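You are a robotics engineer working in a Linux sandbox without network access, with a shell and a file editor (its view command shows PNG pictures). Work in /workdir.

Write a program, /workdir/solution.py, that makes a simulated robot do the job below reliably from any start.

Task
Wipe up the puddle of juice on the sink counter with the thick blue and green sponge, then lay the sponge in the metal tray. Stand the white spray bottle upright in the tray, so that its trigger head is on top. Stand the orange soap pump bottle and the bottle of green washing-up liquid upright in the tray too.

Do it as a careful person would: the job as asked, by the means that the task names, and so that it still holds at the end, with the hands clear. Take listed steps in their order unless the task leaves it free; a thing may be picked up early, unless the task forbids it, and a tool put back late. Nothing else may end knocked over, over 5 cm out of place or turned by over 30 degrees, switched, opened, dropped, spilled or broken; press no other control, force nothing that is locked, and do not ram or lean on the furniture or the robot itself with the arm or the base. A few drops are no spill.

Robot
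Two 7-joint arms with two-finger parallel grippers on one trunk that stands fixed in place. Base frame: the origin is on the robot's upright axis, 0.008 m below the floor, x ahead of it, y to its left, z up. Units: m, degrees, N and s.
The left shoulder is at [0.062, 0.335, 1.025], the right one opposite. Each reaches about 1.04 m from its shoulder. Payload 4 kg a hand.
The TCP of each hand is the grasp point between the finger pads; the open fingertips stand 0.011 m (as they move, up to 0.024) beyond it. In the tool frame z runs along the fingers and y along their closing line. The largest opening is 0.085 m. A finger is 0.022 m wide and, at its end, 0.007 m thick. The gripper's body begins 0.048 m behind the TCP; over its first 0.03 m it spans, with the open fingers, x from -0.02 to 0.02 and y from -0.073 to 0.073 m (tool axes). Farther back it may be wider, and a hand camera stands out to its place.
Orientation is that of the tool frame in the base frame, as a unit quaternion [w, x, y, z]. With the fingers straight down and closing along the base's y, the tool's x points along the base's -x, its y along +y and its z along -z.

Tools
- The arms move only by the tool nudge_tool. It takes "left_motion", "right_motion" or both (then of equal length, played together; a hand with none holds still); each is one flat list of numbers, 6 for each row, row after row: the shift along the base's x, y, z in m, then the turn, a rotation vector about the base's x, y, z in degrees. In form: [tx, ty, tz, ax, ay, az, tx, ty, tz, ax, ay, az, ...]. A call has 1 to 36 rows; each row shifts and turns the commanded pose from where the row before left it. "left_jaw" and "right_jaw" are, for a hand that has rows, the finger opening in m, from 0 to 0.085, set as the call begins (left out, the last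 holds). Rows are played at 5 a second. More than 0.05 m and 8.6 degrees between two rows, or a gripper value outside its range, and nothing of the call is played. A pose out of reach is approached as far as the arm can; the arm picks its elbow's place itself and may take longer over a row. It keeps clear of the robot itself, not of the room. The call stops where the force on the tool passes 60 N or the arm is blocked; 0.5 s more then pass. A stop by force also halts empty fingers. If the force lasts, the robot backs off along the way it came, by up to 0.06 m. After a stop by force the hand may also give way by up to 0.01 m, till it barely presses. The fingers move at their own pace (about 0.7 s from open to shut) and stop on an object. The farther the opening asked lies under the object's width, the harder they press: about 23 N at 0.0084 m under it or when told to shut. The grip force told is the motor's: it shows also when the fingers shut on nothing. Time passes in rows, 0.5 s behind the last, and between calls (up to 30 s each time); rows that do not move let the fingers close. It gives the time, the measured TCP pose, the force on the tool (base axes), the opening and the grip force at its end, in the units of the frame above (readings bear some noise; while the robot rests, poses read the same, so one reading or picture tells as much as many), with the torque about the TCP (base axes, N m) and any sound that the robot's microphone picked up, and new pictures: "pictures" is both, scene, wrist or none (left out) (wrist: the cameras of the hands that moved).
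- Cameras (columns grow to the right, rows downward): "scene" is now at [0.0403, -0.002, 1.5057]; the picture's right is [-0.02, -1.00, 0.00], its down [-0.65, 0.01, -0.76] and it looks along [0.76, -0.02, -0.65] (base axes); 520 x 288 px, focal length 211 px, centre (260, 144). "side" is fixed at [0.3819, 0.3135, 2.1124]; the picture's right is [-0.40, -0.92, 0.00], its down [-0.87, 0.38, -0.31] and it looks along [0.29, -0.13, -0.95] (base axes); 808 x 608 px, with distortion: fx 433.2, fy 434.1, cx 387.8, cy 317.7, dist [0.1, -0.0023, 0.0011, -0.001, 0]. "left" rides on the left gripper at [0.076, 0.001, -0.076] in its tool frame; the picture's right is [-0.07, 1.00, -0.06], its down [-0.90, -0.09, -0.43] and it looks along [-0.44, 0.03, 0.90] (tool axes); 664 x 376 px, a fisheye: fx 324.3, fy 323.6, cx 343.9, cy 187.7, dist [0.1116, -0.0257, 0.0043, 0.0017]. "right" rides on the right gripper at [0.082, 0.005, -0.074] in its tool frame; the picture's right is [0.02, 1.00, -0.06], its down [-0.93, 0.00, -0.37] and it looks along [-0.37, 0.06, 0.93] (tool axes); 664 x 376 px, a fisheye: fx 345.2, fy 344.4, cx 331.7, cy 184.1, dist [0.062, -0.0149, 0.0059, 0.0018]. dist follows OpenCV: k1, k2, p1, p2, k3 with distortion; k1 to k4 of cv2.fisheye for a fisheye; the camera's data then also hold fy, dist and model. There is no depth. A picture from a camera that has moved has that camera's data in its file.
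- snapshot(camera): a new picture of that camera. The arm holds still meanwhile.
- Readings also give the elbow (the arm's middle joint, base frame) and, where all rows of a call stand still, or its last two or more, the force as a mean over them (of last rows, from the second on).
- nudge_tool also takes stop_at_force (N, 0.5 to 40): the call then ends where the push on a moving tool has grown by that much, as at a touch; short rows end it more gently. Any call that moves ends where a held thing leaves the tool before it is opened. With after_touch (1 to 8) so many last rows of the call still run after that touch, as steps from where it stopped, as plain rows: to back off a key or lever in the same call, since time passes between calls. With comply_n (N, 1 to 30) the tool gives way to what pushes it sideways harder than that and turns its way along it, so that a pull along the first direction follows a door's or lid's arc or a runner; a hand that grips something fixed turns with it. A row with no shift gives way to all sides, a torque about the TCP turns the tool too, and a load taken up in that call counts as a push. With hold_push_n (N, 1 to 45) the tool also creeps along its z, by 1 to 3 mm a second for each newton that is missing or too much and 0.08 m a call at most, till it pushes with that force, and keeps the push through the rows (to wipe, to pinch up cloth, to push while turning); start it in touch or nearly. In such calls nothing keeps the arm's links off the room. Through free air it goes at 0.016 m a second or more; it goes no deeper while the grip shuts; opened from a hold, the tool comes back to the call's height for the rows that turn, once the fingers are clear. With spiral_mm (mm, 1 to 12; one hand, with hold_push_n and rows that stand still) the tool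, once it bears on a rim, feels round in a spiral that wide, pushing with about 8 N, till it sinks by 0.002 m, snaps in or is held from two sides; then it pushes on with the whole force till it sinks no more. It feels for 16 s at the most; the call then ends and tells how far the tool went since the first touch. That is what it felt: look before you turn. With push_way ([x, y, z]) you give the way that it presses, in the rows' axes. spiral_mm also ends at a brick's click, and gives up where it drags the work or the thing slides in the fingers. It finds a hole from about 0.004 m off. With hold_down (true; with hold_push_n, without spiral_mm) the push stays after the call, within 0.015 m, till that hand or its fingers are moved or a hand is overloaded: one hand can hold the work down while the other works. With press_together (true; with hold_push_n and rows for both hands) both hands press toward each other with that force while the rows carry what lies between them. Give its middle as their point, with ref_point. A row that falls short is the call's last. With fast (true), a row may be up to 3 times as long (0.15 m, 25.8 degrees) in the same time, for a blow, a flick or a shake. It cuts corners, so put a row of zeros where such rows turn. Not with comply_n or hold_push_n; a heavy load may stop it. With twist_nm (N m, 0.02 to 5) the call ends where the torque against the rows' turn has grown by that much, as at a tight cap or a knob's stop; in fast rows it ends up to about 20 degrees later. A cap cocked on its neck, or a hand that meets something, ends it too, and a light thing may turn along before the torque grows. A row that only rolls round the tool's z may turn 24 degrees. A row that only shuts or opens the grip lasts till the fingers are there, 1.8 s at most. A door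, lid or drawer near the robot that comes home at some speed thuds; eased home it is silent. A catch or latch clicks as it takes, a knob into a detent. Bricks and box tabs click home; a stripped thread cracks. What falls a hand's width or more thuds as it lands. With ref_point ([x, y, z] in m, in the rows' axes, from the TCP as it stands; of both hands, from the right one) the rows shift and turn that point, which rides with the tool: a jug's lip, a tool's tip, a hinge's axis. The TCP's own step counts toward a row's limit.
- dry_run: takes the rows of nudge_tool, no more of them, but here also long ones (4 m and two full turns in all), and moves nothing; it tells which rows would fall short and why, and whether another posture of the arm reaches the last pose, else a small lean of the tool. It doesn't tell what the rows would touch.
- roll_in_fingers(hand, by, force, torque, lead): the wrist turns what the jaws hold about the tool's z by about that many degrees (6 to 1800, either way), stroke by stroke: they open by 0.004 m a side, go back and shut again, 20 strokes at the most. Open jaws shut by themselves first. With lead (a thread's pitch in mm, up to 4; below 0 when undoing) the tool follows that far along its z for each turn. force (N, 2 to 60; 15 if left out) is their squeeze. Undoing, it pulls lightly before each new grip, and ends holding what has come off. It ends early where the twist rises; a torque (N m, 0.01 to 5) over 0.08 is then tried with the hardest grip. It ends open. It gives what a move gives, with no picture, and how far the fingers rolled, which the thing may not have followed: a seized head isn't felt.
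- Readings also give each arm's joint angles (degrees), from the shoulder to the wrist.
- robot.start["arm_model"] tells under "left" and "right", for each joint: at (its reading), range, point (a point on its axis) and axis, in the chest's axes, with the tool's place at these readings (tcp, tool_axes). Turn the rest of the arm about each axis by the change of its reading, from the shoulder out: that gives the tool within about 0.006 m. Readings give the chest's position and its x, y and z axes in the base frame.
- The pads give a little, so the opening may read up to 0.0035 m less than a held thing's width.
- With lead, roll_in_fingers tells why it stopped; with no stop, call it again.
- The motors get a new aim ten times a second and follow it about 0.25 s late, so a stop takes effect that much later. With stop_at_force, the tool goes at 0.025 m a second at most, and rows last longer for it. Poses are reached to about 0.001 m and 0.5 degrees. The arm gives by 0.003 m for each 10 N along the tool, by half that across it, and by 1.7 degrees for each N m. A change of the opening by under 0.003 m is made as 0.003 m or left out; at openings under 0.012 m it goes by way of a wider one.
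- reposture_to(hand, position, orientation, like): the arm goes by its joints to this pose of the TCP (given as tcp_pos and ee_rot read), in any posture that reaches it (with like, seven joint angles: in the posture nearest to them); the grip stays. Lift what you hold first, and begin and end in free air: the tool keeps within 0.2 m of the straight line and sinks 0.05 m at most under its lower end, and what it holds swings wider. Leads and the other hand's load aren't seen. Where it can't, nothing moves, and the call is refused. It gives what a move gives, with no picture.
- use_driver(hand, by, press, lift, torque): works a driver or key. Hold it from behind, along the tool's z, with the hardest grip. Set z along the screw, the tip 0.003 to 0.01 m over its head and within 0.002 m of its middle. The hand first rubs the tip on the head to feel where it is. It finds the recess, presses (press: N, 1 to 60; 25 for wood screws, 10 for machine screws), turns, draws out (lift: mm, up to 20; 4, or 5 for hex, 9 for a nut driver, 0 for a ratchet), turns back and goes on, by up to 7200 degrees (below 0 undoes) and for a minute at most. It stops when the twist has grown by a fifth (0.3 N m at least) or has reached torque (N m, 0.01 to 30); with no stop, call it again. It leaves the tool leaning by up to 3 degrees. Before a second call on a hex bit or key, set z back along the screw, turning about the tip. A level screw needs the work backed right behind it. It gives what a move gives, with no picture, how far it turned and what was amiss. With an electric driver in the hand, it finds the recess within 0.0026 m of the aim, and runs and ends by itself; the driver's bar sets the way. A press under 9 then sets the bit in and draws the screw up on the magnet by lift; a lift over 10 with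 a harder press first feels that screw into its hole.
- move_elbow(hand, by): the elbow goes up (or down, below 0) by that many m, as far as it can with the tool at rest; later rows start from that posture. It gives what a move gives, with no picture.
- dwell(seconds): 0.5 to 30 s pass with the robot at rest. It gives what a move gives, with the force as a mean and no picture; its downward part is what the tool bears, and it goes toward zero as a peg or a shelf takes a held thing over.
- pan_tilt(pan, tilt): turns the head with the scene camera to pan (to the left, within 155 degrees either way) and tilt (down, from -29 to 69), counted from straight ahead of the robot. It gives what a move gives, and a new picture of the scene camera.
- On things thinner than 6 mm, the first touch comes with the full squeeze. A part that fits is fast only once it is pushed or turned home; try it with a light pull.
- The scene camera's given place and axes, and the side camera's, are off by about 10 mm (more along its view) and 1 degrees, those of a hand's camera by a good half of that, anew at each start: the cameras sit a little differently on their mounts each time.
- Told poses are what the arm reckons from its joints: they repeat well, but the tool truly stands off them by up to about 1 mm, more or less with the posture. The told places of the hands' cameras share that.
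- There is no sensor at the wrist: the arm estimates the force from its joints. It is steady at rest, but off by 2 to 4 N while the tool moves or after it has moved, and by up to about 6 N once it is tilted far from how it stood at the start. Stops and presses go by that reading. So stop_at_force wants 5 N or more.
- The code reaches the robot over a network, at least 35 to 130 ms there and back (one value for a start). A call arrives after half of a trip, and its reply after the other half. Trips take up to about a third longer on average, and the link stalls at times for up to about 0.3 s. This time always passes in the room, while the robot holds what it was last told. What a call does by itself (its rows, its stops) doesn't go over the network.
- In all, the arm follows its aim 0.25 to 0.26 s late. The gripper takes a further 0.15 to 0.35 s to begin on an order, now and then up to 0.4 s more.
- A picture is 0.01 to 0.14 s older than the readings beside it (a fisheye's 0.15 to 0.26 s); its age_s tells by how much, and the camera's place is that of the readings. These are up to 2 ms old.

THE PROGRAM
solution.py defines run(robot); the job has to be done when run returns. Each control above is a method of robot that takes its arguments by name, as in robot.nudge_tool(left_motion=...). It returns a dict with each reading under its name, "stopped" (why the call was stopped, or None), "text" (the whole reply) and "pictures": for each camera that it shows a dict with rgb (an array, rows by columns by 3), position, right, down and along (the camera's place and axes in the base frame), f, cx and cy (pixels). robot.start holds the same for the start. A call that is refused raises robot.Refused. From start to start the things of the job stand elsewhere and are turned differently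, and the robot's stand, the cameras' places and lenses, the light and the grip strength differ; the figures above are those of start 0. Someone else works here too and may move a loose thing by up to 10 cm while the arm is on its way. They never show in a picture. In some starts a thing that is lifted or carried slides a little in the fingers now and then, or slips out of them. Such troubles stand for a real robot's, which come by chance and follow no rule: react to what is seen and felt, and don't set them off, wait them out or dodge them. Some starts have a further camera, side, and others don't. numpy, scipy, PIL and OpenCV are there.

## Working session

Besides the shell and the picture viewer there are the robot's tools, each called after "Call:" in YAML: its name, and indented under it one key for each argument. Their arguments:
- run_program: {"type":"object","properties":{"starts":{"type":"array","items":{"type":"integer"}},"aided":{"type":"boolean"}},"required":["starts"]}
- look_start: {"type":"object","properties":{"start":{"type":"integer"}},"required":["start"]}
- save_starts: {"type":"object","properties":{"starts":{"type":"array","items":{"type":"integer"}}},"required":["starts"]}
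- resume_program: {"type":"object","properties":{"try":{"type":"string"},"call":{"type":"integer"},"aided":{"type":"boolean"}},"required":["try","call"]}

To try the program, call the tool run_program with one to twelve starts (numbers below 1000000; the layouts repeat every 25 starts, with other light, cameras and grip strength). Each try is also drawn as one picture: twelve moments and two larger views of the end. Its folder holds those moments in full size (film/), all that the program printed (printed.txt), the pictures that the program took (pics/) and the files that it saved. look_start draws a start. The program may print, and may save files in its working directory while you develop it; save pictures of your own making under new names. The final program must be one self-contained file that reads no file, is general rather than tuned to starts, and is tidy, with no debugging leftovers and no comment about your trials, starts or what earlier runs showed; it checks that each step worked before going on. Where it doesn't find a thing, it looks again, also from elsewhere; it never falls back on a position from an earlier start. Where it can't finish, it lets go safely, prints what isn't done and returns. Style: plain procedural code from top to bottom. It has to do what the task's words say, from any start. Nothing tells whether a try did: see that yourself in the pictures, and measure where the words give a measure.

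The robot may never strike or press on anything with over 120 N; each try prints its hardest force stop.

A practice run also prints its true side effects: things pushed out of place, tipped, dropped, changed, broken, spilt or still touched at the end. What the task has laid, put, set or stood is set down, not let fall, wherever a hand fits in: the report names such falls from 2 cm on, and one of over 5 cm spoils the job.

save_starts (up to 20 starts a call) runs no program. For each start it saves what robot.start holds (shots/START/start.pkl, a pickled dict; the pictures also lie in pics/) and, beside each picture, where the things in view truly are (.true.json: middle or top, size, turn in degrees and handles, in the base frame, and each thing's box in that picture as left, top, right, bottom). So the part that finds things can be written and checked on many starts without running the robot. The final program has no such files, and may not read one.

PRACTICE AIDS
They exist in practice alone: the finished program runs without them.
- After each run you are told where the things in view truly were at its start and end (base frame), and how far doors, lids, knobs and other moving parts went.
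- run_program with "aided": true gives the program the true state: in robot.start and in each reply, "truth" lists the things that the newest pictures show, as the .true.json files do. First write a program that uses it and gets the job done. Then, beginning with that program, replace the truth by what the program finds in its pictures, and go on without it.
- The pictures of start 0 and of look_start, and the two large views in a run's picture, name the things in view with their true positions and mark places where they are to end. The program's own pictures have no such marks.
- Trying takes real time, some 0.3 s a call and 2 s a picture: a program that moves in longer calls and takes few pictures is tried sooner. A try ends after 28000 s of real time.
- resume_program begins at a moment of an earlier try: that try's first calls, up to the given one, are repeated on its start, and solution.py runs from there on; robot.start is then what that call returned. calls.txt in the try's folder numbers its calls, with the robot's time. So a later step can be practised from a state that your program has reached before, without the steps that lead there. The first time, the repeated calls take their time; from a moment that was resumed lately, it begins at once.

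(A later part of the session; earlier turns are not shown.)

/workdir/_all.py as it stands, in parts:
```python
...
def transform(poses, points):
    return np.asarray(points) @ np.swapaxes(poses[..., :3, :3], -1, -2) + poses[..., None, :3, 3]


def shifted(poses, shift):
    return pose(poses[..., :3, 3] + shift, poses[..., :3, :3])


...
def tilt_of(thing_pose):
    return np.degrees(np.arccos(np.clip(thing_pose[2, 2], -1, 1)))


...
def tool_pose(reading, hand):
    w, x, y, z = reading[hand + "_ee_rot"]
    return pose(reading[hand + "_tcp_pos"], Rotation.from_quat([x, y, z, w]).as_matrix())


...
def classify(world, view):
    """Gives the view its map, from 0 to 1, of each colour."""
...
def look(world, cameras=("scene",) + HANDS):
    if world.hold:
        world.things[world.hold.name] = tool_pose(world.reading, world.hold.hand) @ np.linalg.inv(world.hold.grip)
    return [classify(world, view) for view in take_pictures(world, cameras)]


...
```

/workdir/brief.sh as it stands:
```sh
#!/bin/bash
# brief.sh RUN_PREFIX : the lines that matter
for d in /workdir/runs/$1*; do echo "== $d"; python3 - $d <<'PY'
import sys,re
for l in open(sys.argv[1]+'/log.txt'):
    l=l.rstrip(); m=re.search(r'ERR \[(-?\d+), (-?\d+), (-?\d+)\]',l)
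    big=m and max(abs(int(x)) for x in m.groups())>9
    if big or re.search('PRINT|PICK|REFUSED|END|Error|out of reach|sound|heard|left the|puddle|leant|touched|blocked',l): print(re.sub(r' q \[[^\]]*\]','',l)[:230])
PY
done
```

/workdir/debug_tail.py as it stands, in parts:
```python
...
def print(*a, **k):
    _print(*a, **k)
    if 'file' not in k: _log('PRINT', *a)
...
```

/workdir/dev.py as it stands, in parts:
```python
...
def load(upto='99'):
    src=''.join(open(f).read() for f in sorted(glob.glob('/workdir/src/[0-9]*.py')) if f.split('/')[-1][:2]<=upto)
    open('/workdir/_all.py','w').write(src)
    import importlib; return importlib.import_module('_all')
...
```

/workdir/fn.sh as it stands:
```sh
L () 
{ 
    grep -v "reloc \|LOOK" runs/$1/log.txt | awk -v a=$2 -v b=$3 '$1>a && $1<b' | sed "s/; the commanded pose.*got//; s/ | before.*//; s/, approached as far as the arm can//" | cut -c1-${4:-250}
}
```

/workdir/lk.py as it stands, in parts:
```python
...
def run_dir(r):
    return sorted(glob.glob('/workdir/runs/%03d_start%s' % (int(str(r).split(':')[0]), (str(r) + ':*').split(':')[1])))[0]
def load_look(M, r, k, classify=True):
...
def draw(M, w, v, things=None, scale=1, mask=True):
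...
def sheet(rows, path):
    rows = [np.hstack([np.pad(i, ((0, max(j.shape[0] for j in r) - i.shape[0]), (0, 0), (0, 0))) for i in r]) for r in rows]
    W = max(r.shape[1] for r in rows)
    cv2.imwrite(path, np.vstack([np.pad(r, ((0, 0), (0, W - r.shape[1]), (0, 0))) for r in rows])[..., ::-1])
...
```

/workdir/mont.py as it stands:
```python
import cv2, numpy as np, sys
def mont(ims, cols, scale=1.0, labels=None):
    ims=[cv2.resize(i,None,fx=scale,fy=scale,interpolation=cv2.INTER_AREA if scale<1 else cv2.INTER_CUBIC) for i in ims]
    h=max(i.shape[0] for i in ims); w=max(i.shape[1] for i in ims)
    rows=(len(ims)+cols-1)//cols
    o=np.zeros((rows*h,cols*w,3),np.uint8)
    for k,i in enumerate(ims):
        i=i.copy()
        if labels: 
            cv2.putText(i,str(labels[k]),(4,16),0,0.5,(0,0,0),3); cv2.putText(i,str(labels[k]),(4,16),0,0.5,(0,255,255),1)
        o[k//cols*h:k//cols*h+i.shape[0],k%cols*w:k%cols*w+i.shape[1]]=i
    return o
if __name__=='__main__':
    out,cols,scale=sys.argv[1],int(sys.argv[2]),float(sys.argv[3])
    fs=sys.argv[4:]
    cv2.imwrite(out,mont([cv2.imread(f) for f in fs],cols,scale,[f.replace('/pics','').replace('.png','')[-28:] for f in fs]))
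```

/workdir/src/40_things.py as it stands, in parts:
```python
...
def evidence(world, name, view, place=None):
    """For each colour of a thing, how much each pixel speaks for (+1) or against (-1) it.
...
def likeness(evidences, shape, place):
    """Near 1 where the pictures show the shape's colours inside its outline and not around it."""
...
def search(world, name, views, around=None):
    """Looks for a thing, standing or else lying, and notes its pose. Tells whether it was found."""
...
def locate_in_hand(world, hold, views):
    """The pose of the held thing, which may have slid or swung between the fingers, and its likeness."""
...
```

```bash
cd /workdir && ./brief.sh 014; . fn.sh; L 014_start12 70 175 220
```

```text
== /workdir/runs/014_start12
  31.4   puddle ([0.673, 0.284, 0.924], 'q 0.66 tint 0.139')
  31.4 PICK sponge left az 0 pitch 60 h 0.031 skew 0 cost 0.9
  93.5 PICK spray bottle right az 30 pitch 8 h 0.198 skew 0 cost 2.5
 115.8   INHAND spray  at [0.64, -0.391, 1.134] yaw -91 tilt 10 ERR [2, 2, 28] dyaw 2 truetilt 0 q 0.40 | before  at [0.639, -0.395, 1.105] yaw -92 tilt 0 ERR [1, -2, -1] dyaw 1 truetilt 0
 122.1   INHAND spray  at [0.746, -0.251, 1.103] yaw -76 tilt 0 ERR [-4, 11, 27] dyaw 6 truetilt 3 q 0.41 | before  at [0.746, -0.251, 1.103] yaw -76 tilt 0 ERR [-4, 11, 27] dyaw 6 truetilt 3
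 127.0   INHAND spray  at [0.744, -0.252, 1.093] yaw -76 tilt 1 ERR [-4, 11, 28] dyaw 6 truetilt 3 q 0.40 | before  at [0.745, -0.252, 1.093] yaw -76 tilt 1 ERR [-3, 11, 28] dyaw 6 truetilt 3
 132.1   INHAND spray  at [0.744, -0.252, 1.092] yaw -76 tilt 0 ERR [-3, 10, 28] dyaw 6 truetilt 1 q 0.38 | before  at [0.744, -0.252, 1.092] yaw -76 tilt 0 ERR [-3, 10, 28] dyaw 6 truetilt 1
 137.2   INHAND spray  at [0.744, -0.252, 1.092] yaw -74 tilt 1 ERR [-3, 9, 28] dyaw 8 truetilt 1 q 0.39 | before  at [0.744, -0.252, 1.092] yaw -76 tilt 0 ERR [-3, 9, 28] dyaw 6 truetilt 1
 137.2 PRINT Trouble: the spray bottle doesn't come to rest
 137.2   INHAND spray  at [0.744, -0.252, 1.092] yaw -74 tilt 1 ERR [-3, 9, 28] dyaw 8 truetilt 1 q 0.39 | before  at [0.744, -0.252, 1.092] yaw -74 tilt 1 ERR [-3, 9, 28] dyaw 8 truetilt 1
 143.8   INHAND spray  at [0.704, -0.215, 1.104] yaw -37 tilt 0 ERR [-10, 3, 26] dyaw 5 truetilt 1 q 0.23 | before  at [0.706, -0.213, 1.106] yaw -34 tilt 0 ERR [-8, 5, 28] dyaw 8 truetilt 1
 148.7   INHAND spray  at [0.705, -0.213, 1.089] yaw -35 tilt 0 ERR [-8, 4, 25] dyaw 7 truetilt 0 q 0.26 | before  at [0.705, -0.213, 1.091] yaw -35 tilt 0 ERR [-8, 4, 27] dyaw 7 truetilt 0
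 154.7   INHAND spray  at [0.704, -0.212, 1.089] yaw -34 tilt 0 ERR [-8, 4, 26] dyaw 8 truetilt 0 q 0.25 | before  at [0.705, -0.212, 1.091] yaw -34 tilt 0 ERR [-7, 4, 28] dyaw 8 truetilt 0
 160.0   INHAND spray  at [0.704, -0.215, 1.09] yaw -38 tilt 0 ERR [-8, 3, 26] dyaw 4 truetilt 0 q 0.23 | before  at [0.705, -0.213, 1.091] yaw -35 tilt 0 ERR [-7, 5, 27] dyaw 7 truetilt 0
 176.1 PICK soap bottle right az 143 pitch 20 h 0.133 skew 0 cost 2.3
 200.6 #151 move_ r 0 {'by': 0.3} [0.9218, -0.0833, 1.058] F [2.8, 1.9, 0.5] w 0.0259 29.8  [('right hand out of reach, approached as far as the arm can', 'row 1')]
 209.5   reloc True tray at [0.669, -0.15, 0.937] yaw 88 tilt 0 ERR [-10, 6, 0] dyaw -1 truetilt 0
 225.0 PICK washing-up liquid left az -120 pitch 35 h 0.195 skew 0 cost 2.2
 275.6 PRINT Done.
 275.6 END real 761 s cpu 29 s
== /workdir/runs/014_start3
  31.7   puddle ([0.635, 0.347, 0.926], 'q 0.88 tint 0.063')
  31.7 PICK sponge left az 0 pitch 90 h 0.032 skew 0 cost 3.3
  63.3   reloc True soap b at [0.942, 0.185, 0.995] yaw 13 tilt 0 ERR [1, 11, -1] dyaw 65 truetilt 0
  78.5   reloc True soap b at [0.942, 0.185, 0.995] yaw 13 tilt 0 ERR [1, 11, -1] dyaw 65 truetilt 0
  83.0   reloc True soap b at [0.942, 0.185, 0.995] yaw 13 tilt 0 ERR [1, 11, -1] dyaw 65 truetilt 0
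  88.8   reloc True soap b at [0.942, 0.185, 0.995] yaw 13 tilt 0 ERR [1, 11, -1] dyaw 65 truetilt 0
  94.2   reloc True soap b at [0.942, 0.185, 0.995] yaw 14 tilt 0 ERR [1, 11, -1] dyaw 66 truetilt 0
 105.7 PICK spray bottle right az 0 pitch 50 h 0.258 skew 0 cost 1.3
 149.6 PICK soap bottle left az 38 pitch 12 h 0.132 skew 0 cost 1.6
 179.6 #125 move_ l 0 {'by': 0.3} [0.7616, -0.0916, 1.1034] F [-1.5, 2.1, -3.4] w 0.0252 39.8  [('left hand out of reach, approached as far as the arm can', 'row 1')]
 200.3 PICK washing-up liquid left az -75 pitch 50 h 0.196 skew 0 cost 1.0
 240.4 PRINT Done.
 240.4 END real 698 s cpu 20 s
== /workdir/runs/014_start4
  35.9   puddle ([0.635, 0.396, 0.917], 'q 0.87 tint 0.063')
  35.9 PICK sponge left az 180 pitch 60 h 0.031 skew 8 cost 1.5
  75.0   reloc True washin at [0.912, 0.157, 1.019] yaw 65 tilt 0 ERR [0, -10, -1] dyaw -21 truetilt 0
  98.5 PICK spray bottle right az 180 pitch 50 h 0.258 skew 0 cost 1.1
 139.8 PICK soap bottle left az -112 pitch 32 h 0.134 skew 0 cost 1.1
 163.2 #115 move_ l 0 {'by': 0.3} [0.7445, 0.1677, 1.1025] F [1.3, -1.9, -2.5] w 0.0264 35.0  [('left hand out of reach, approached as far as the arm can', 'row 1')]
 181.6 PICK washing-up liquid left az -105 pitch 22 h 0.193 skew 0 cost 1.6
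 205.9 #152 move_ l 0 {'by': 0.3} [0.7922, 0.0701, 1.1541] F [-0.4, -1.7, -3.3] w 0.0304 35.1  [('left hand out of reach, approached as far as the arm can', 'row 1')]
 213.0 #157 move_ l 0 {'by': 0.3} [0.6726, -0.0257, 1.1547] F [0.2, -2.2, -4.2] w 0.0304 35.0  [('left hand out of reach, approached as far as the arm can', 'row 1')]
 228.6 PRINT Done.
 228.6 END real 666 s cpu 20 s
== /workdir/runs/014_start7
  31.3   puddle ([0.649, 0.33, 0.911], 'q 0.92 tint 0.077')
  31.3 PICK sponge left az 0 pitch 80 h 0.032 skew 0 cost 1.1
  98.1 PICK spray bottle right az 180 pitch 30 h 0.258 skew 0 cost 2.3
 146.3 PICK soap bottle right az -97 pitch 20 h 0.133 skew 0 cost 2.6
 175.3 #117 move_ r 0 {'by': 0.3} [0.8607, -0.0799, 1.0955] F [3.7, -5.3, -3.0] w 0.0252 43.9  [('right hand out of reach, approached as far as the arm can', 'row 1')]
 194.7 PICK washing-up liquid left az 15 pitch 22 h 0.193 skew 0 cost 1.2
 225.0 #155 move_ l 0 {'by': 0.3} [0.7413, 0.1262, 1.1513] F [-0.5, 0.7, -4.1] w 0.0312 43.6  [('left hand out of reach, approached as far as the arm can', 'row 1')]
 250.8 PRINT Done.
 250.8 END real 790 s cpu 25 s
  70.2 #37 nudge l 27 {'hold_push_n': 8} [0.6668, 0.2449, 0.949] F [0.3, 6.4, 8.4] w 0.0473 8.1 q [17, 28, 9, 95, 2, 27, -12]    T:spon [0.671, 0.247, 0.94] yNone tNone
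  72.0 #38 nudge l 6  [0.6626, 0.1893, 0.9979] F [0.2, 1.2, -1.9] w 0.0464 5.4 q [23, 26, 10, 87, 3, 38, -17]    T:spon [0.667, 0.189, 0.979] yNone tNone
  72.0   INHAND sponge at [0.67, 0.19, 0.979] yaw -0 tilt 2 ERR [3, 1, 0] q 0.94
  72.0   redness 432 [-0.01, -0.002]
  74.7 #42 nudge l 9  [0.6438, 0.0773, 1.0061] F [0.6, 2.0, -2.1] w 0.0464 5.0 q [42, 31, 17, 80, 10, 45, -40]    T:spon [0.648, 0.078, 0.987] yNone tNone
  74.7   INHAND sponge at [0.652, 0.079, 0.987] yaw 6 tilt 1 ERR [4, 1, 0] q 0.93
  77.8 #46 nudge l 11  [0.6167, -0.0703, 1.0046] F [0.3, 2.4, -1.8] w 0.0464 5.0 q [56, 43, 21, 59, 11, 61, -60]    T:spon [0.622, -0.069, 0.986] yNone tNone
  77.8   INHAND sponge at [0.625, -0.068, 0.986] yaw 14 tilt 1 ERR [3, 1, 0] q 0.94
  79.5 #50 nudge l 4  [0.6165, -0.0701, 1.0056] F [0.1, 0.4, -1.8] w 0.0464 4.7 q [56, 43, 21, 58, 10, 62, -60]   
  83.0 #51 nudge l 17 {'stop_at_force': 6} [0.617, -0.0707, 0.9601] F [0.5, 0.9, 0.2] w 0.0464 5.8 q [57, 45, 21, 63, 11, 56, -63] row 14 (left hand): FORCE   T:spon [0.622, -0.07, 0.945] yNone tNone
  83.0   INHAND sponge at [0.626, -0.068, 0.943] yaw 14 tilt 4 ERR [4, 2, -2] q 0.90
  84.7 #55 nudge l 1 {'left_jaw': 0.0804} [0.6171, -0.0709, 0.9593] F [0.8, 0.5, -0.9] w 0.0805 0.1 q [57, 45, 21, 63, 11, 56, -63]   
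  86.4 #56 nudge l 6  [0.5753, -0.0806, 1.0331] F [0.1, 0.3, -2.9] w 0.0805 0.1 q [61, 39, 22, 60, 12, 66, -63]   
  89.4 #57 nudge l 12  [0.4097, -0.0224, 1.427] F [2.3, 2.2, -1.0] w 0.0805 0.1 q [54, 4, 10, 45, -1, 85, 0]   
  93.5 #58 repos l 0  [0.3923, 0.4695, 1.4455] F [1.9, 1.7, -3.2] w 0.0805 0.2 q [-19, -5, 39, 58, -49, 102, 54]   
  93.5 PICK spray bottle right az 30 pitch 8 h 0.198 skew 0 cost 2.5
  99.5 #62 repos r 0  [0.479, -0.0633, 1.4268] F [2.8, 0.1, -0.9] w 0.0853 0.1 q [32, 5, 0, 44, 0, 85, 0]   
 103.4 #63 nudge r 16 {'right_jaw': 0.075} [0.5442, -0.3741, 1.1361] F [-0.4, -1.7, 1.1] w 0.0753 0.0 q [30, 32, -2, 97, 75, 97, -132]   
 105.5 #67 nudge r 6  [0.5586, -0.4263, 1.129] F [0.5, -1.6, -0.5] w 0.0753 0.0 q [25, 30, 0, 101, 79, 90, -133]   
 107.2 #71 nudge r 4  [0.5658, -0.4528, 1.1251] F [2.6, -0.4, 0.3] w 0.0753 0.1 q [21, 30, -1, 102, 81, 87, -134]   
 108.9 #72 nudge r 6 {'stop_at_force': 12} [0.5736, -0.472, 1.1224] F [2.4, -1.6, -0.3] w 0.0753 0.0 q [19, 30, 0, 103, 83, 85, -133]   
 110.5 #73 nudge r 1 {'right_jaw': 0.0} [0.5733, -0.4721, 1.1227] F [1.4, -1.9, -0.4] w 0.0324 29.7 q [19, 30, 0, 103, 83, 85, -133]   
 112.4 #74 nudge r 6  [0.5736, -0.4719, 1.1679] F [2.3, -0.1, -7.1] w 0.0324 30.5 q [19, 26, 0, 100, 83, 85, -126]    T:spra [0.575, -0.48, 1.105] y77.0 t0
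 112.4   INHAND spray  at [0.575, -0.482, 1.103] yaw -102 tilt 0 ERR [0, -2, -1] dyaw 1 truetilt 0 q 0.64
 115.8 #78 nudge r 12  [0.6355, -0.3851, 1.1694] F [2.0, -1.8, -7.3] w 0.0324 29.6 q [24, 31, -2, 92, 85, 85, -122]    T:spra [0.638, -0.393, 1.106] y87.0 t0
 115.8   INHAND spray  at [0.64, -0.391, 1.134] yaw -91 tilt 10 ERR [2, 2, 28] dyaw 2 truetilt 0 q 0.40
 118.8 #82 nudge r 10  [0.6779, -0.3319, 1.1474] F [0.4, -1.5, 1.1] w 0.0324 30.0 q [26, 34, -4, 86, 84, 81, -119]    T:spra [0.681, -0.338, 1.084] y94.0 t1
 122.1 #83 nudge r 10  [0.7443, -0.2516, 1.1394] F [1.5, -0.8, -9.5] w 0.0321 29.6 q [26, 40, -9, 70, 81, 76, -108]    T:spra [0.75, -0.262, 1.076] y98.0 t3
 122.1   INHAND spray  at [0.746, -0.251, 1.103] yaw -76 tilt 0 ERR [-4, 11, 27] dyaw 6 truetilt 3 q 0.41
 124.0 #87 nudge r 4  [0.7426, -0.2523, 1.141] F [3.9, -0.7, -9.6] w 0.0321 29.7 q [26, 39, -9, 71, 82, 76, -108]    T:spra [0.748, -0.263, 1.078] y98.0 t3
 125.7 #88 nudge r 17 {'stop_at_force': 6} [0.7431, -0.2527, 1.1287] F [5.2, -1.3, -4.3] w 0.0321 30.2 q [26, 40, -8, 73, 83, 75, -110] row 6 (right hand): FORCE   T:spra [0.748, -0.263, 1.065] y98.0 t3
 127.0 #89 nudge r 14 {'stop_at_force': 10} [0.7428, -0.2526, 1.1287] F [4.5, -1.9, -3.2] w 0.0321 30.1 q [26, 40, -8, 73, 83, 75, -111] row 4 (right hand): FORCE  
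 127.0   INHAND spray  at [0.744, -0.252, 1.093] yaw -76 tilt 1 ERR [-4, 11, 28] dyaw 6 truetilt 3 q 0.40
 129.0 #93 nudge r 5  [0.7423, -0.2519, 1.1405] F [2.3, -0.3, -8.1] w 0.0321 30.1 q [26, 40, -9, 70, 80, 77, -107]    T:spra [0.747, -0.262, 1.077] y97.0 t2
 130.7 #94 nudge r 17 {'stop_at_force': 6} [0.7429, -0.2526, 1.1284] F [2.6, -2.8, -3.1] w 0.0321 29.9 q [26, 41, -8, 71, 81, 76, -109] row 6 (right hand): FORCE   T:spra [0.747, -0.262, 1.065] y97.0 t2
 132.1 #95 nudge r 14 {'stop_at_force': 10} [0.7421, -0.2529, 1.128] F [3.6, -1.0, -3.4] w 0.0321 30.1 q [26, 40, -8, 72, 81, 75, -110] row 4 (right hand): FORCE  
 132.1   INHAND spray  at [0.744, -0.252, 1.092] yaw -76 tilt 0 ERR [-3, 10, 28] dyaw 6 truetilt 1 q 0.38
 134.0 #99 nudge r 5  [0.7428, -0.2519, 1.1407] F [1.6, -1.4, -8.1] w 0.0321 29.8 q [26, 40, -8, 70, 81, 76, -108]    T:spra [0.747, -0.261, 1.077] y98.0 t2
 135.8 #100 nudge r 17 {'stop_at_force': 6} [0.7429, -0.2521, 1.1279] F [3.0, -2.3, -2.3] w 0.0321 29.9 q [27, 40, -7, 71, 81, 75, -110] row 6 (right hand): FORCE   T:spra [0.747, -0.261, 1.064] y98.0 t2
 137.2 #101 nudge r 14 {'stop_at_force': 10} [0.7423, -0.2525, 1.1279] F [2.0, -3.5, -1.5] w 0.0321 29.5 q [27, 40, -7, 72, 81, 75, -110] row 4 (right hand): FORCE  
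 137.2   INHAND spray  at [0.744, -0.252, 1.092] yaw -74 tilt 1 ERR [-3, 9, 28] dyaw 8 truetilt 1 q 0.39
 137.2 PRINT Trouble: the spray bottle doesn't come to rest
 137.2   INHAND spray  at [0.744, -0.252, 1.092] yaw -74 tilt 1 ERR [-3, 9, 28] dyaw 8 truetilt 1 q 0.39
 140.5 #108 nudge r 10  [0.7304, -0.2394, 1.1406] F [2.8, 0.1, -9.5] w 0.0321 29.9 q [24, 31, -9, 86, 87, 63, -112]    T:spra [0.736, -0.247, 1.077] y111.0 t1
 143.8 #109 nudge r 13  [0.7046, -0.2147, 1.1419] F [3.5, 0.0, -8.8] w 0.0321 29.5 q [13, 18, -11, 108, 117, 35, -130]    T:spra [0.714, -0.218, 1.078] y138.0 t1
 143.8   INHAND spray  at [0.704, -0.215, 1.104] yaw -37 tilt 0 ERR [-10, 3, 26] dyaw 5 truetilt 1 q 0.23
 145.5 #113 nudge r 4  [0.704, -0.2136, 1.141] F [2.3, -0.1, -9.4] w 0.0321 29.4 q [14, 18, -11, 108, 116, 35, -129]   
 147.4 #114 nudge r 17 {'stop_at_force': 6} [0.7041, -0.214, 1.1273] F [3.6, -1.0, -5.5] w 0.0321 30.3 q [13, 20, -12, 109, 120, 37, -134] row 6 (right hand): FORCE   T:spra [0.713, -0.217, 1.064] y138.0 t1
 148.7 #115 nudge r 13 {'stop_at_force': 10} [0.7043, -0.2142, 1.1271] F [3.7, -0.5, -3.5] w 0.0321 30.1 q [13, 20, -12, 109, 120, 37, -134] row 4 (right hand): FORCE  
 148.7   INHAND spray  at [0.705, -0.213, 1.089] yaw -35 tilt 0 ERR [-8, 4, 25] dyaw 7 truetilt 0 q 0.26
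 151.4 #119 nudge r 5  [0.7042, -0.2134, 1.1403] F [2.1, -0.6, -8.8] w 0.0321 30.3 q [13, 18, -11, 108, 116, 35, -129]    T:spra [0.712, -0.216, 1.077] y138.0 t0
 153.3 #120 nudge r 17 {'stop_at_force': 6} [0.7038, -0.2132, 1.1271] F [2.0, 0.6, -4.6] w 0.0321 29.8 q [13, 20, -12, 109, 120, 37, -134] row 6 (right hand): FORCE   T:spra [0.712, -0.216, 1.063] y138.0 t0
 154.7 #121 nudge r 13 {'stop_at_force': 10} [0.7039, -0.2131, 1.127] F [2.5, -0.3, -3.6] w 0.0321 29.5 q [12, 20, -13, 109, 121, 37, -134] row 4 (right hand): FORCE  
 154.7   INHAND spray  at [0.704, -0.212, 1.089] yaw -34 tilt 0 ERR [-8, 4, 26] dyaw 8 truetilt 0 q 0.25
 156.8 #125 nudge r 5  [0.7046, -0.2144, 1.1402] F [2.1, 0.2, -8.7] w 0.0321 30.3 q [13, 18, -12, 108, 115, 35, -128]    T:spra [0.712, -0.218, 1.077] y138.0 t1
 158.6 #126 nudge r 17 {'stop_at_force': 6} [0.7049, -0.2146, 1.1272] F [2.7, 1.2, -5.3] w 0.0321 30.0 q [13, 20, -13, 109, 119, 37, -132] row 7 (right hand): FORCE   T:spra [0.713, -0.218, 1.064] y138.0 t1
 160.0 #127 nudge r 13 {'stop_at_force': 10} [0.7046, -0.2144, 1.1271] F [3.4, -0.6, -4.2] w 0.0321 29.6 q [13, 20, -13, 109, 119, 37, -132] row 4 (right hand): FORCE  
 160.0   INHAND spray  at [0.704, -0.215, 1.09] yaw -38 tilt 0 ERR [-8, 3, 26] dyaw 4 truetilt 0 q 0.23
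 161.7 #131 nudge r 25 {'stop_at_force': 8} [0.7045, -0.2146, 1.1271] F [3.4, -0.7, -4.5] w 0.0321 29.9 q [12, 20, -13, 109, 119, 37, -133] row 3 (right hand): FORCE  
 163.4 #132 nudge r 1 {'right_jaw': 0.06609999999999999} [0.7045, -0.2145, 1.1272] F [3.3, -0.2, -1.7] w 0.0664 0.1 q [12, 20, -13, 109, 119, 37, -133]   
 165.2 #133 nudge r 6  [0.624, -0.2041, 1.1538] F [2.3, 0.6, -1.9] w 0.0664 0.1 q [16, 9, -16, 117, 109, 40, -127]   
 167.7 #134 nudge r 10  [0.4869, -0.0766, 1.4272] F [2.3, 0.0, -1.9] w 0.0664 0.0 q [34, 3, -32, 72, 69, 79, -71]   
```

```bash
cd /workdir && cat lk.py; grep -n "LOOK\|INHAND" runs/014_start12/log.txt | awk '$2>110 && $2<124' | cut -c1-60; grep LOOK runs/014_start12/log.txt | awk '$1>110 && $1<124'
```

```text
"""Helpers for the look dumps."""
import pickle, glob, sys, cv2, numpy as np
from types import SimpleNamespace
import dev
def run_dir(r):
    return sorted(glob.glob('/workdir/runs/%03d_start%s' % (int(str(r).split(':')[0]), (str(r) + ':*').split(':')[1])))[0]
def load_look(M, r, k, classify=True):
    d = pickle.load(open('%s/look%02d.pkl' % (run_dir(r), int(k)), 'rb'))
    w = SimpleNamespace(**d['world'])
    vs = []
    for v in d['views']:
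        v = SimpleNamespace(**v); v.rgb = cv2.imdecode(v.rgb, 1)
        vs.append(M.classify(w, v) if classify else v)
    tray = w.shapes[M.TRAY]; w.shapes = dict(M.SHAPES); w.shapes[M.TRAY] = M.tray_shape(2 * M.corners(tray)[:, 0].max() + 0.0003)
    return w, vs, d['truth']
def draw(M, w, v, things=None, scale=1, mask=True):
    im = cv2.resize(v.rgb, None, fx=scale, fy=scale, interpolation=cv2.INTER_CUBIC)
    if mask:
        cs, _ = cv2.findContours(cv2.resize(np.uint8(v.hidden), None, fx=scale, fy=scale, interpolation=0), cv2.RETR_LIST, cv2.CHAIN_APPROX_NONE)
        cv2.drawContours(im, cs, -1, (255, 0, 0), 1)
    for n, p in (things or w.things).items():
        for c, pts in w.shapes[n]:
            px = (M.project(v, M.transform(p, pts)) + .5) * scale - .5
            if abs(px).max() < 3000: cv2.polylines(im, [cv2.convexHull(np.int32(np.round(px * 16)))], True, (255, 0, 255), 1, cv2.LINE_AA, 4)
    return im
def sheet(rows, path):
    rows = [np.hstack([np.pad(i, ((0, max(j.shape[0] for j in r) - i.shape[0]), (0, 0), (0, 0))) for i in r]) for r in rows]
    W = max(r.shape[1] for r in rows)
    cv2.imwrite(path, np.vstack([np.pad(r, ((0, 0), (0, W - r.shape[1]), (0, 0))) for r in rows])[..., ::-1])
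if __name__ == '__main__':
    M = dev.load(); rows = []
    for k in sys.argv[2:]:
        w, vs, t = load_look(M, sys.argv[1], k)
        rows.append([draw(M, w, v) for v in vs])
    sheet(rows, '/workdir/v/lk.png')
117: 112.4 LOOK 13 
118: 112.4   INHAND spray  at [0.575, -0.482, 1.103] yaw -10
124: 115.8 LOOK 14 
125: 115.8   INHAND spray  at [0.64, -0.391, 1.134] yaw -91 
132: 122.1 LOOK 15 
133: 122.1   INHAND spray  at [0.746, -0.251, 1.103] yaw -76
 112.4 LOOK 13 
 115.8 LOOK 14 
 122.1 LOOK 15 
```

```bash
cd /workdir && python3 lk.py 14:12 13 14
```

```text
(no output)
```

View /workdir/v/lk.png

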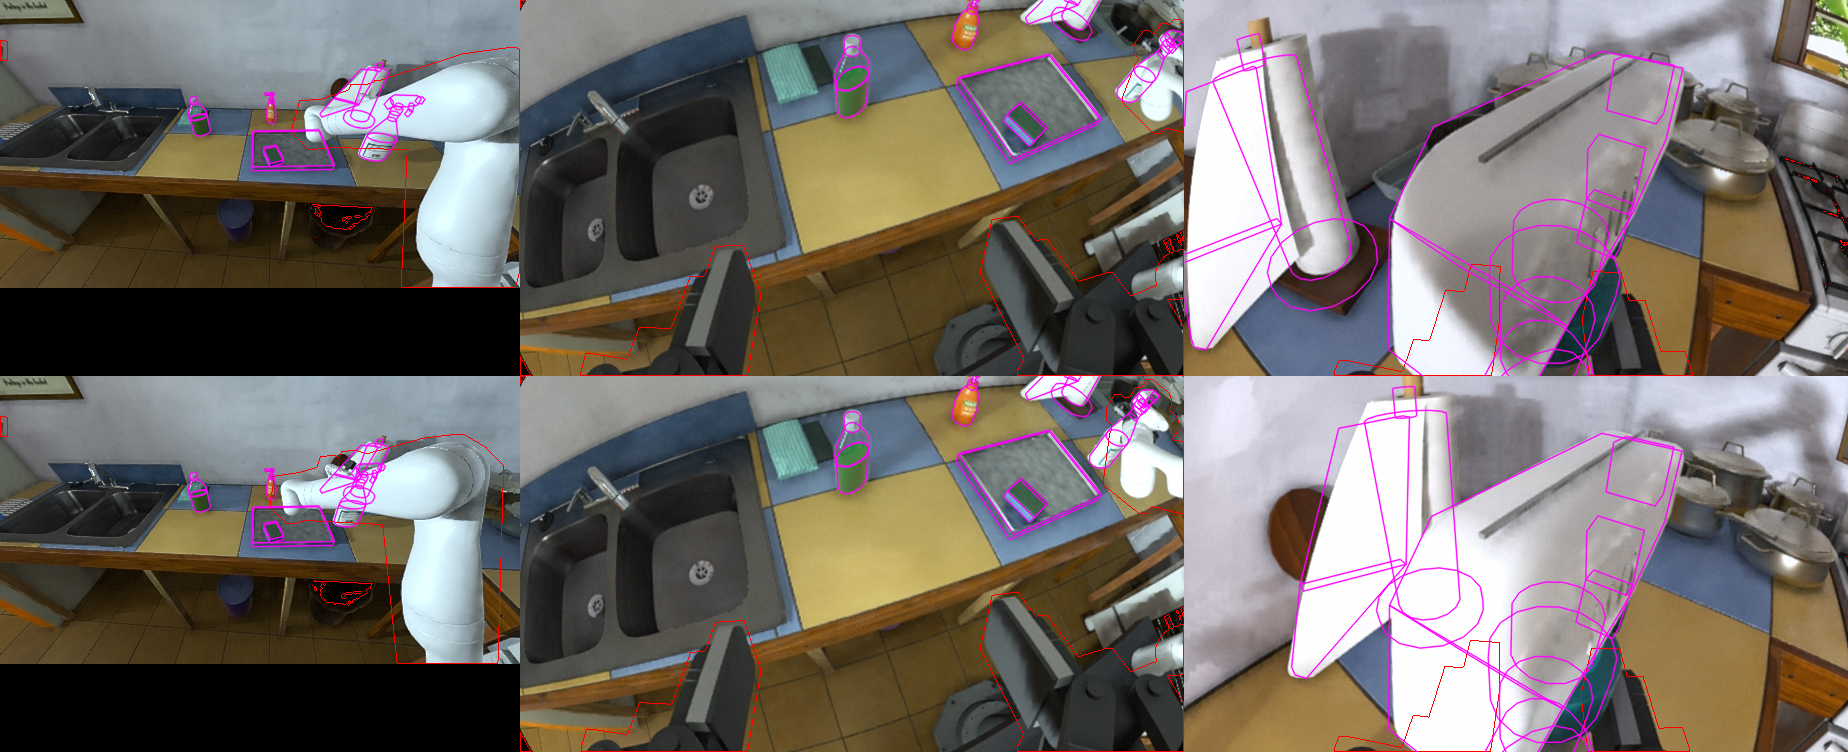

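```bash
cd /workdir && cat dev.py | head -20; ls runs | tr '\n' ' '; cat > t28.py <<'E'
import sys, glob, pickle, re, copy, numpy as np, dev, lk
M = dev.load()
MID = {M.SPRAY: (0.003, 0, 0.135), M.SOAP: (0, 0, 0.069), M.LIQUID: (0, 0, 0.1015), M.SPONGE: (0, 0, 0.016)}
def err(n, p, t): return (M.transform(p, [MID[n]])[0] - t[n]['centre']) * 1000
out = []
rng = np.random.default_rng(0)
for r in sys.argv[2:]:
    d = lk.run_dir(r); first = {}
    for f in sorted(glob.glob(d + '/look*.pkl')):
        k = int(re.search(r'look(\d+)', f).group(1))
        w, vs, t = lk.load_look(M, r, k, False)
        if not getattr(w, 'hold', None): first = {}; continue
        n = w.hold.name
        if n == M.SPONGE and k % 3: continue
        vs = [M.classify(w, v) for v in vs]
        g = first.setdefault(n, w.hold.grip)
        tool = M.tool_pose(w.reading, w.hold.hand)
        row = [r, k, n[:5]]
        for slide in (0, 0.012):
            p0 = M.shifted(tool @ np.linalg.inv(g), slide * M.UP)
            w.hold.grip = np.linalg.inv(p0) @ tool; w.things[n] = p0
            seen = [M.evidence(w, n, v, p0) for v in vs]
            q0 = M.likeness(seen, w.shapes[n], p0)
            res = M.locate_in_hand(w, w.hold, vs)
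            p, q = res if isinstance(res, tuple) else (res, M.likeness(seen, w.shapes[n], res))
            row += [(err(n, p0, t), q0, err(n, p, t), q, M.tilt_of(p), t[n].get('tilt'))]
        out.append(row)
pickle.dump(out, open('v/t28_%s.pkl' % sys.argv[1], 'wb'))
E
cat > t29.py <<'E'
import pickle, numpy as np
rows = pickle.load(open('v/t28_a.pkl','rb')) + pickle.load(open('v/t28_b.pkl','rb'))
N = np.linalg.norm
for n in ('spong','spray','soap ','washi'):
    for i, tag in ((3,'still'),(4,'slid')):
        R = [r for r in rows if r[2]==n]
        e0 = np.array([N(r[i][0]) for r in R]); e1 = np.array([N(r[i][2]) for r in R]); acc = np.array([r[i][3] > r[i][1] for r in R])
        z1 = np.array([r[i][2][2] for r in R]); tl = np.array([abs(r[i][4] - (r[i][5] or 0)) for r in R])
        e2 = np.where(acc, e1, e0)
        f = lambda e: np.round(np.percentile(e,(50,90,100)),1)
        print(n, tag, len(R), 'before', f(e0), 'fit', f(e1), 'z', f(abs(z1)), 'tilt', f(tl), 'guarded', f(e2))
for r in rows:
    for i in (3,4):
        if N(r[i][2]) > 10 and r[2] != 'spong': print(r[:3], i, np.int32(r[i][0]), '%.2f' % r[i][1], np.int32(r[i][2]), '%.2f' % r[i][3], 'tilt %.0f' % r[i][4], r[i][5])
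E
(python3 t28.py a 14:12 14:3 $(ls runs | grep '^013' | sed 's/^0*//; s/_start/:/') & python3 t28.py b 14:4 14:7 $(ls runs | grep '^012' | sed 's/^0*//; s/_start/:/'); wait); python3 t29.py
```

```text
import glob,pickle,json,sys,time
from mont import mont
def load(upto='99'):
    src=''.join(open(f).read() for f in sorted(glob.glob('/workdir/src/[0-9]*.py')) if f.split('/')[-1][:2]<=upto)
    open('/workdir/_all.py','w').write(src)
    import importlib; return importlib.import_module('_all')
def surveys():
    d={}
    for f in glob.glob('/workdir/runs/00[56]_start*/survey.pkl'):
        d[int(f.split('start')[1].split('/')[0])]=f
    for s in sorted(d): yield s,pickle.load(open(d[s],'rb'))
def truth0(s):
    d={}
    for f in glob.glob(f'/workdir/shots/{s}/pics/*.true.json'):
        for o in json.load(open(f))['things']: d[o['name']]=o
    return d
def survey_world(M,o):
    import numpy as np
    w=M.SimpleNamespace(arms={h:M.arm_from_model(o[0],h) for h in M.HANDS},casts={},things={},shapes=dict(M.SHAPES),mounts={c:np.eye(4) for c in('left','right','scene')})
    views=[M.make_view(w,c,p,r) for r in o for c,p in r['pictures'].items() if c!='side' and not (c=='scene' and r is o[0])]
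002_start0 003_start0 004_start0 004_start5 005_start0 005_start1 005_start2 005_start3 005_start4 005_start5 005_start6 005_start7 005_start8 005_start9 006_start10 006_start11 006_start13 006_start14 006_start15 006_start16 006_start18 006_start19 007_start5 008_start5 009_start5 010_start0 010_start1 010_start2 010_start3 010_start4 010_start6 011_start1 012_start1 012_start10 012_start11 012_start12 012_start6 012_start7 012_start8 012_start9 013_start7 014_start12 014_start3 014_start4 014_start7 spong still 24 before [5.  7.9 8.1] fit [4.3 6.5 7.3] z [1.7 5.7 7.3] tilt [2.2 4.6 5.8] guarded [4.4 6.6 7.3]
spong slid 24 before [12.1 16.1 18. ] fit [4.5 6.7 8.7] z [3.4 5.8 8.7] tilt [ 2.   6.7 11.1] guarded [4.5 7.4 8.7]
spray still 57 before [ 3.2  9.7 14.9] fit [ 3.3 27.  37.2] z [ 1.7 25.  29.7] tilt [ 0.7  3.1 10.1] guarded [ 3.  24.4 37.2]
spray slid 57 before [11.8 16.8 23.3] fit [ 4.3 28.4 40.2] z [ 2.9 27.5 37.4] tilt [ 0.7  3.2 11. ] guarded [ 4.3 28.4 40.2]
soap  still 36 before [4.  6.1 7.5] fit [ 3.2  9.8 21.3] z [1.1 2.3 4.9] tilt [ 0.7  4.  11.4] guarded [ 3.2  9.8 21.3]
soap  slid 36 before [13.1 16.6 18.6] fit [ 4.1 11.4 12.9] z [2.4 6.8 9.6] tilt [0.7 2.4 5.8] guarded [ 4.1 11.4 12.9]
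washi still 34 before [3.9 6.3 7.2] fit [3.3 6.  9. ] z [2.1 4.9 8.1] tilt [0.6 1.9 2.2] guarded [3.3 6.  9. ]
washi slid 34 before [12.1 14.4 14.8] fit [ 5.4 10.7 15. ] z [ 4.3 10.3 13.8] tilt [0.7 2.3 3.1] guarded [ 5.4 10.7 15. ]
['14:12', 13, 'spray'] 4 [ 0 -2 12] 0.31 [  3 -13  20] 0.27 tilt 6 0
['14:12', 14, 'spray'] 3 [ 1 -2  0] 0.61 [ 5  2 29] 0.48 tilt 10 0
['14:12', 14, 'spray'] 4 [ 1 -2 12] 0.35 [ 5  1 27] 0.53 tilt 11 0
['14:12', 15, 'spray'] 3 [-6 10  0] 0.31 [ 0  9 28] 0.38 tilt 3 3
['14:12', 15, 'spray'] 4 [-6 10 11] 0.28 [-4 13 26] 0.38 tilt 3 3
['14:12', 16, 'spray'] 3 [-5  9  0] 0.31 [-9 24 25] 0.52 tilt 5 3
['14:12', 16, 'spray'] 4 [-5  9 11] 0.27 [-3 14 27] 0.39 tilt 2 3
['14:12', 17, 'spray'] 3 [-5  9  0] 0.32 [-9 20 26] 0.38 tilt 6 1
['14:12', 17, 'spray'] 4 [-5  9 12] 0.29 [-1 11 27] 0.40 tilt 1 1
['14:12', 18, 'spray'] 3 [-5  8  0] 0.33 [-11  24  25] 0.51 tilt 7 1
['14:12', 18, 'spray'] 4 [-5  8 11] 0.30 [-8 10 36] 0.32 tilt 4 1
['14:12', 19, 'spray'] 3 [-5  8  0] 0.33 [-6 16 26] 0.41 tilt 4 1
['14:12', 19, 'spray'] 4 [-5  8 11] 0.30 [-9 11 37] 0.34 tilt 4 1
['14:12', 20, 'spray'] 3 [-9  3  0] 0.33 [-2 -3 24] 0.33 tilt 3 1
['14:12', 20, 'spray'] 4 [-9  3 11] 0.31 [-7 -2 27] 0.32 tilt 3 1
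['14:12', 21, 'spray'] 3 [-8  2  0] 0.33 [ 1 -4 23] 0.34 tilt 5 0
['14:12', 21, 'spray'] 4 [-8  2 11] 0.31 [-1 -3 23] 0.32 tilt 3 0
['14:12', 22, 'spray'] 3 [-8  3  0] 0.34 [-1 -4 24] 0.31 tilt 3 0
['14:12', 22, 'spray'] 4 [-8  3 11] 0.30 [ 1 -3 27] 0.31 tilt 4 0
['14:12', 23, 'spray'] 3 [-8  3  0] 0.33 [ 1 -2 24] 0.34 tilt 5 0
['14:12', 23, 'spray'] 4 [-8  3 11] 0.31 [-5  0 26] 0.31 tilt 2 0
['14:12', 29, 'soap '] 3 [2 0 0] 0.57 [ 17 -10   4] 0.80 tilt 12 1
['14:12', 30, 'soap '] 3 [2 0 0] 0.56 [10 -5  4] 0.77 tilt 7 1
['14:12', 36, 'washi'] 4 [ 0 -3 12] 0.48 [ 0  1 10] 0.56 tilt 1 1
['14:12', 37, 'washi'] 4 [ 0 -3 12] 0.45 [ 1  1 11] 0.53 tilt 0 1
['14:3', 20, 'soap '] 3 [ 3  0 -1] 0.48 [6 8 0] 0.50 tilt 6 0
['14:3', 20, 'soap '] 4 [ 3  0 10] 0.37 [-8  3  7] 0.49 tilt 2 0
['14:3', 21, 'soap '] 4 [ 3 -1 10] 0.37 [-9  3  7] 0.51 tilt 4 4
['14:3', 22, 'soap '] 4 [ 3  0 10] 0.45 [4 9 6] 0.64 tilt 7 6
['14:3', 23, 'soap '] 3 [3 0 0] 0.58 [-14   3   1] 0.59 tilt 11 5
['14:3', 30, 'washi'] 4 [ 0  1 14] 0.60 [-5 -3 13] 0.65 tilt 3 2
['12:1', 14, 'spray'] 4 [ 2  0 11] 0.57 [ 2 11  6] 0.56 tilt 3 1
['12:1', 15, 'spray'] 4 [ 2  0 10] 0.55 [ 2 18  8] 0.53 tilt 3 0
['12:1', 20, 'soap '] 4 [-3 -2 13] 0.54 [ -3 -11   0] 0.75 tilt 4 3
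['12:12', 21, 'spray'] 3 [ 0 -1 -1] 0.68 [-2  6  8] 0.67 tilt 2 1
['12:12', 37, 'spray'] 4 [-4  6 14] 0.54 [-4  6  8] 0.70 tilt 4 2
['12:12', 41, 'spray'] 3 [-7 10  7] 0.63 [-4  9  7] 0.65 tilt 5 2
['12:12', 41, 'spray'] 4 [-7 10 19] 0.50 [-8 11 13] 0.62 tilt 6 2
['12:7', 39, 'soap '] 4 [ 0  3 12] 0.35 [-6  2  9] 0.51 tilt 7 2
['12:8', 27, 'washi'] 4 [ 4 -2 12] 0.61 [-1  0 10] 0.71 tilt 1 0
['12:9', 13, 'spray'] 4 [-1  2 10] 0.34 [-3 14 19] 0.34 tilt 6 3
['12:9', 25, 'washi'] 4 [ 2 -3 13] 0.65 [-2 -4 10] 0.79 tilt 3 2
```

```bash
cd /workdir && cat > t30.py <<'E'
import sys, numpy as np, dev, lk
M = dev.load(); rows = []
for a in sys.argv[1:]:
    r, k = a.rsplit(':', 1)
    w, vs, t = lk.load_look(M, r, k)
    n = w.hold.name
    rows.append([lk.draw(M, w, v, {n: w.things[n]}) for v in vs])
lk.sheet(rows, 'v/lk.png')
E
python3 t30.py 14:12:29 14:3:20
```

```text
(no output)
```

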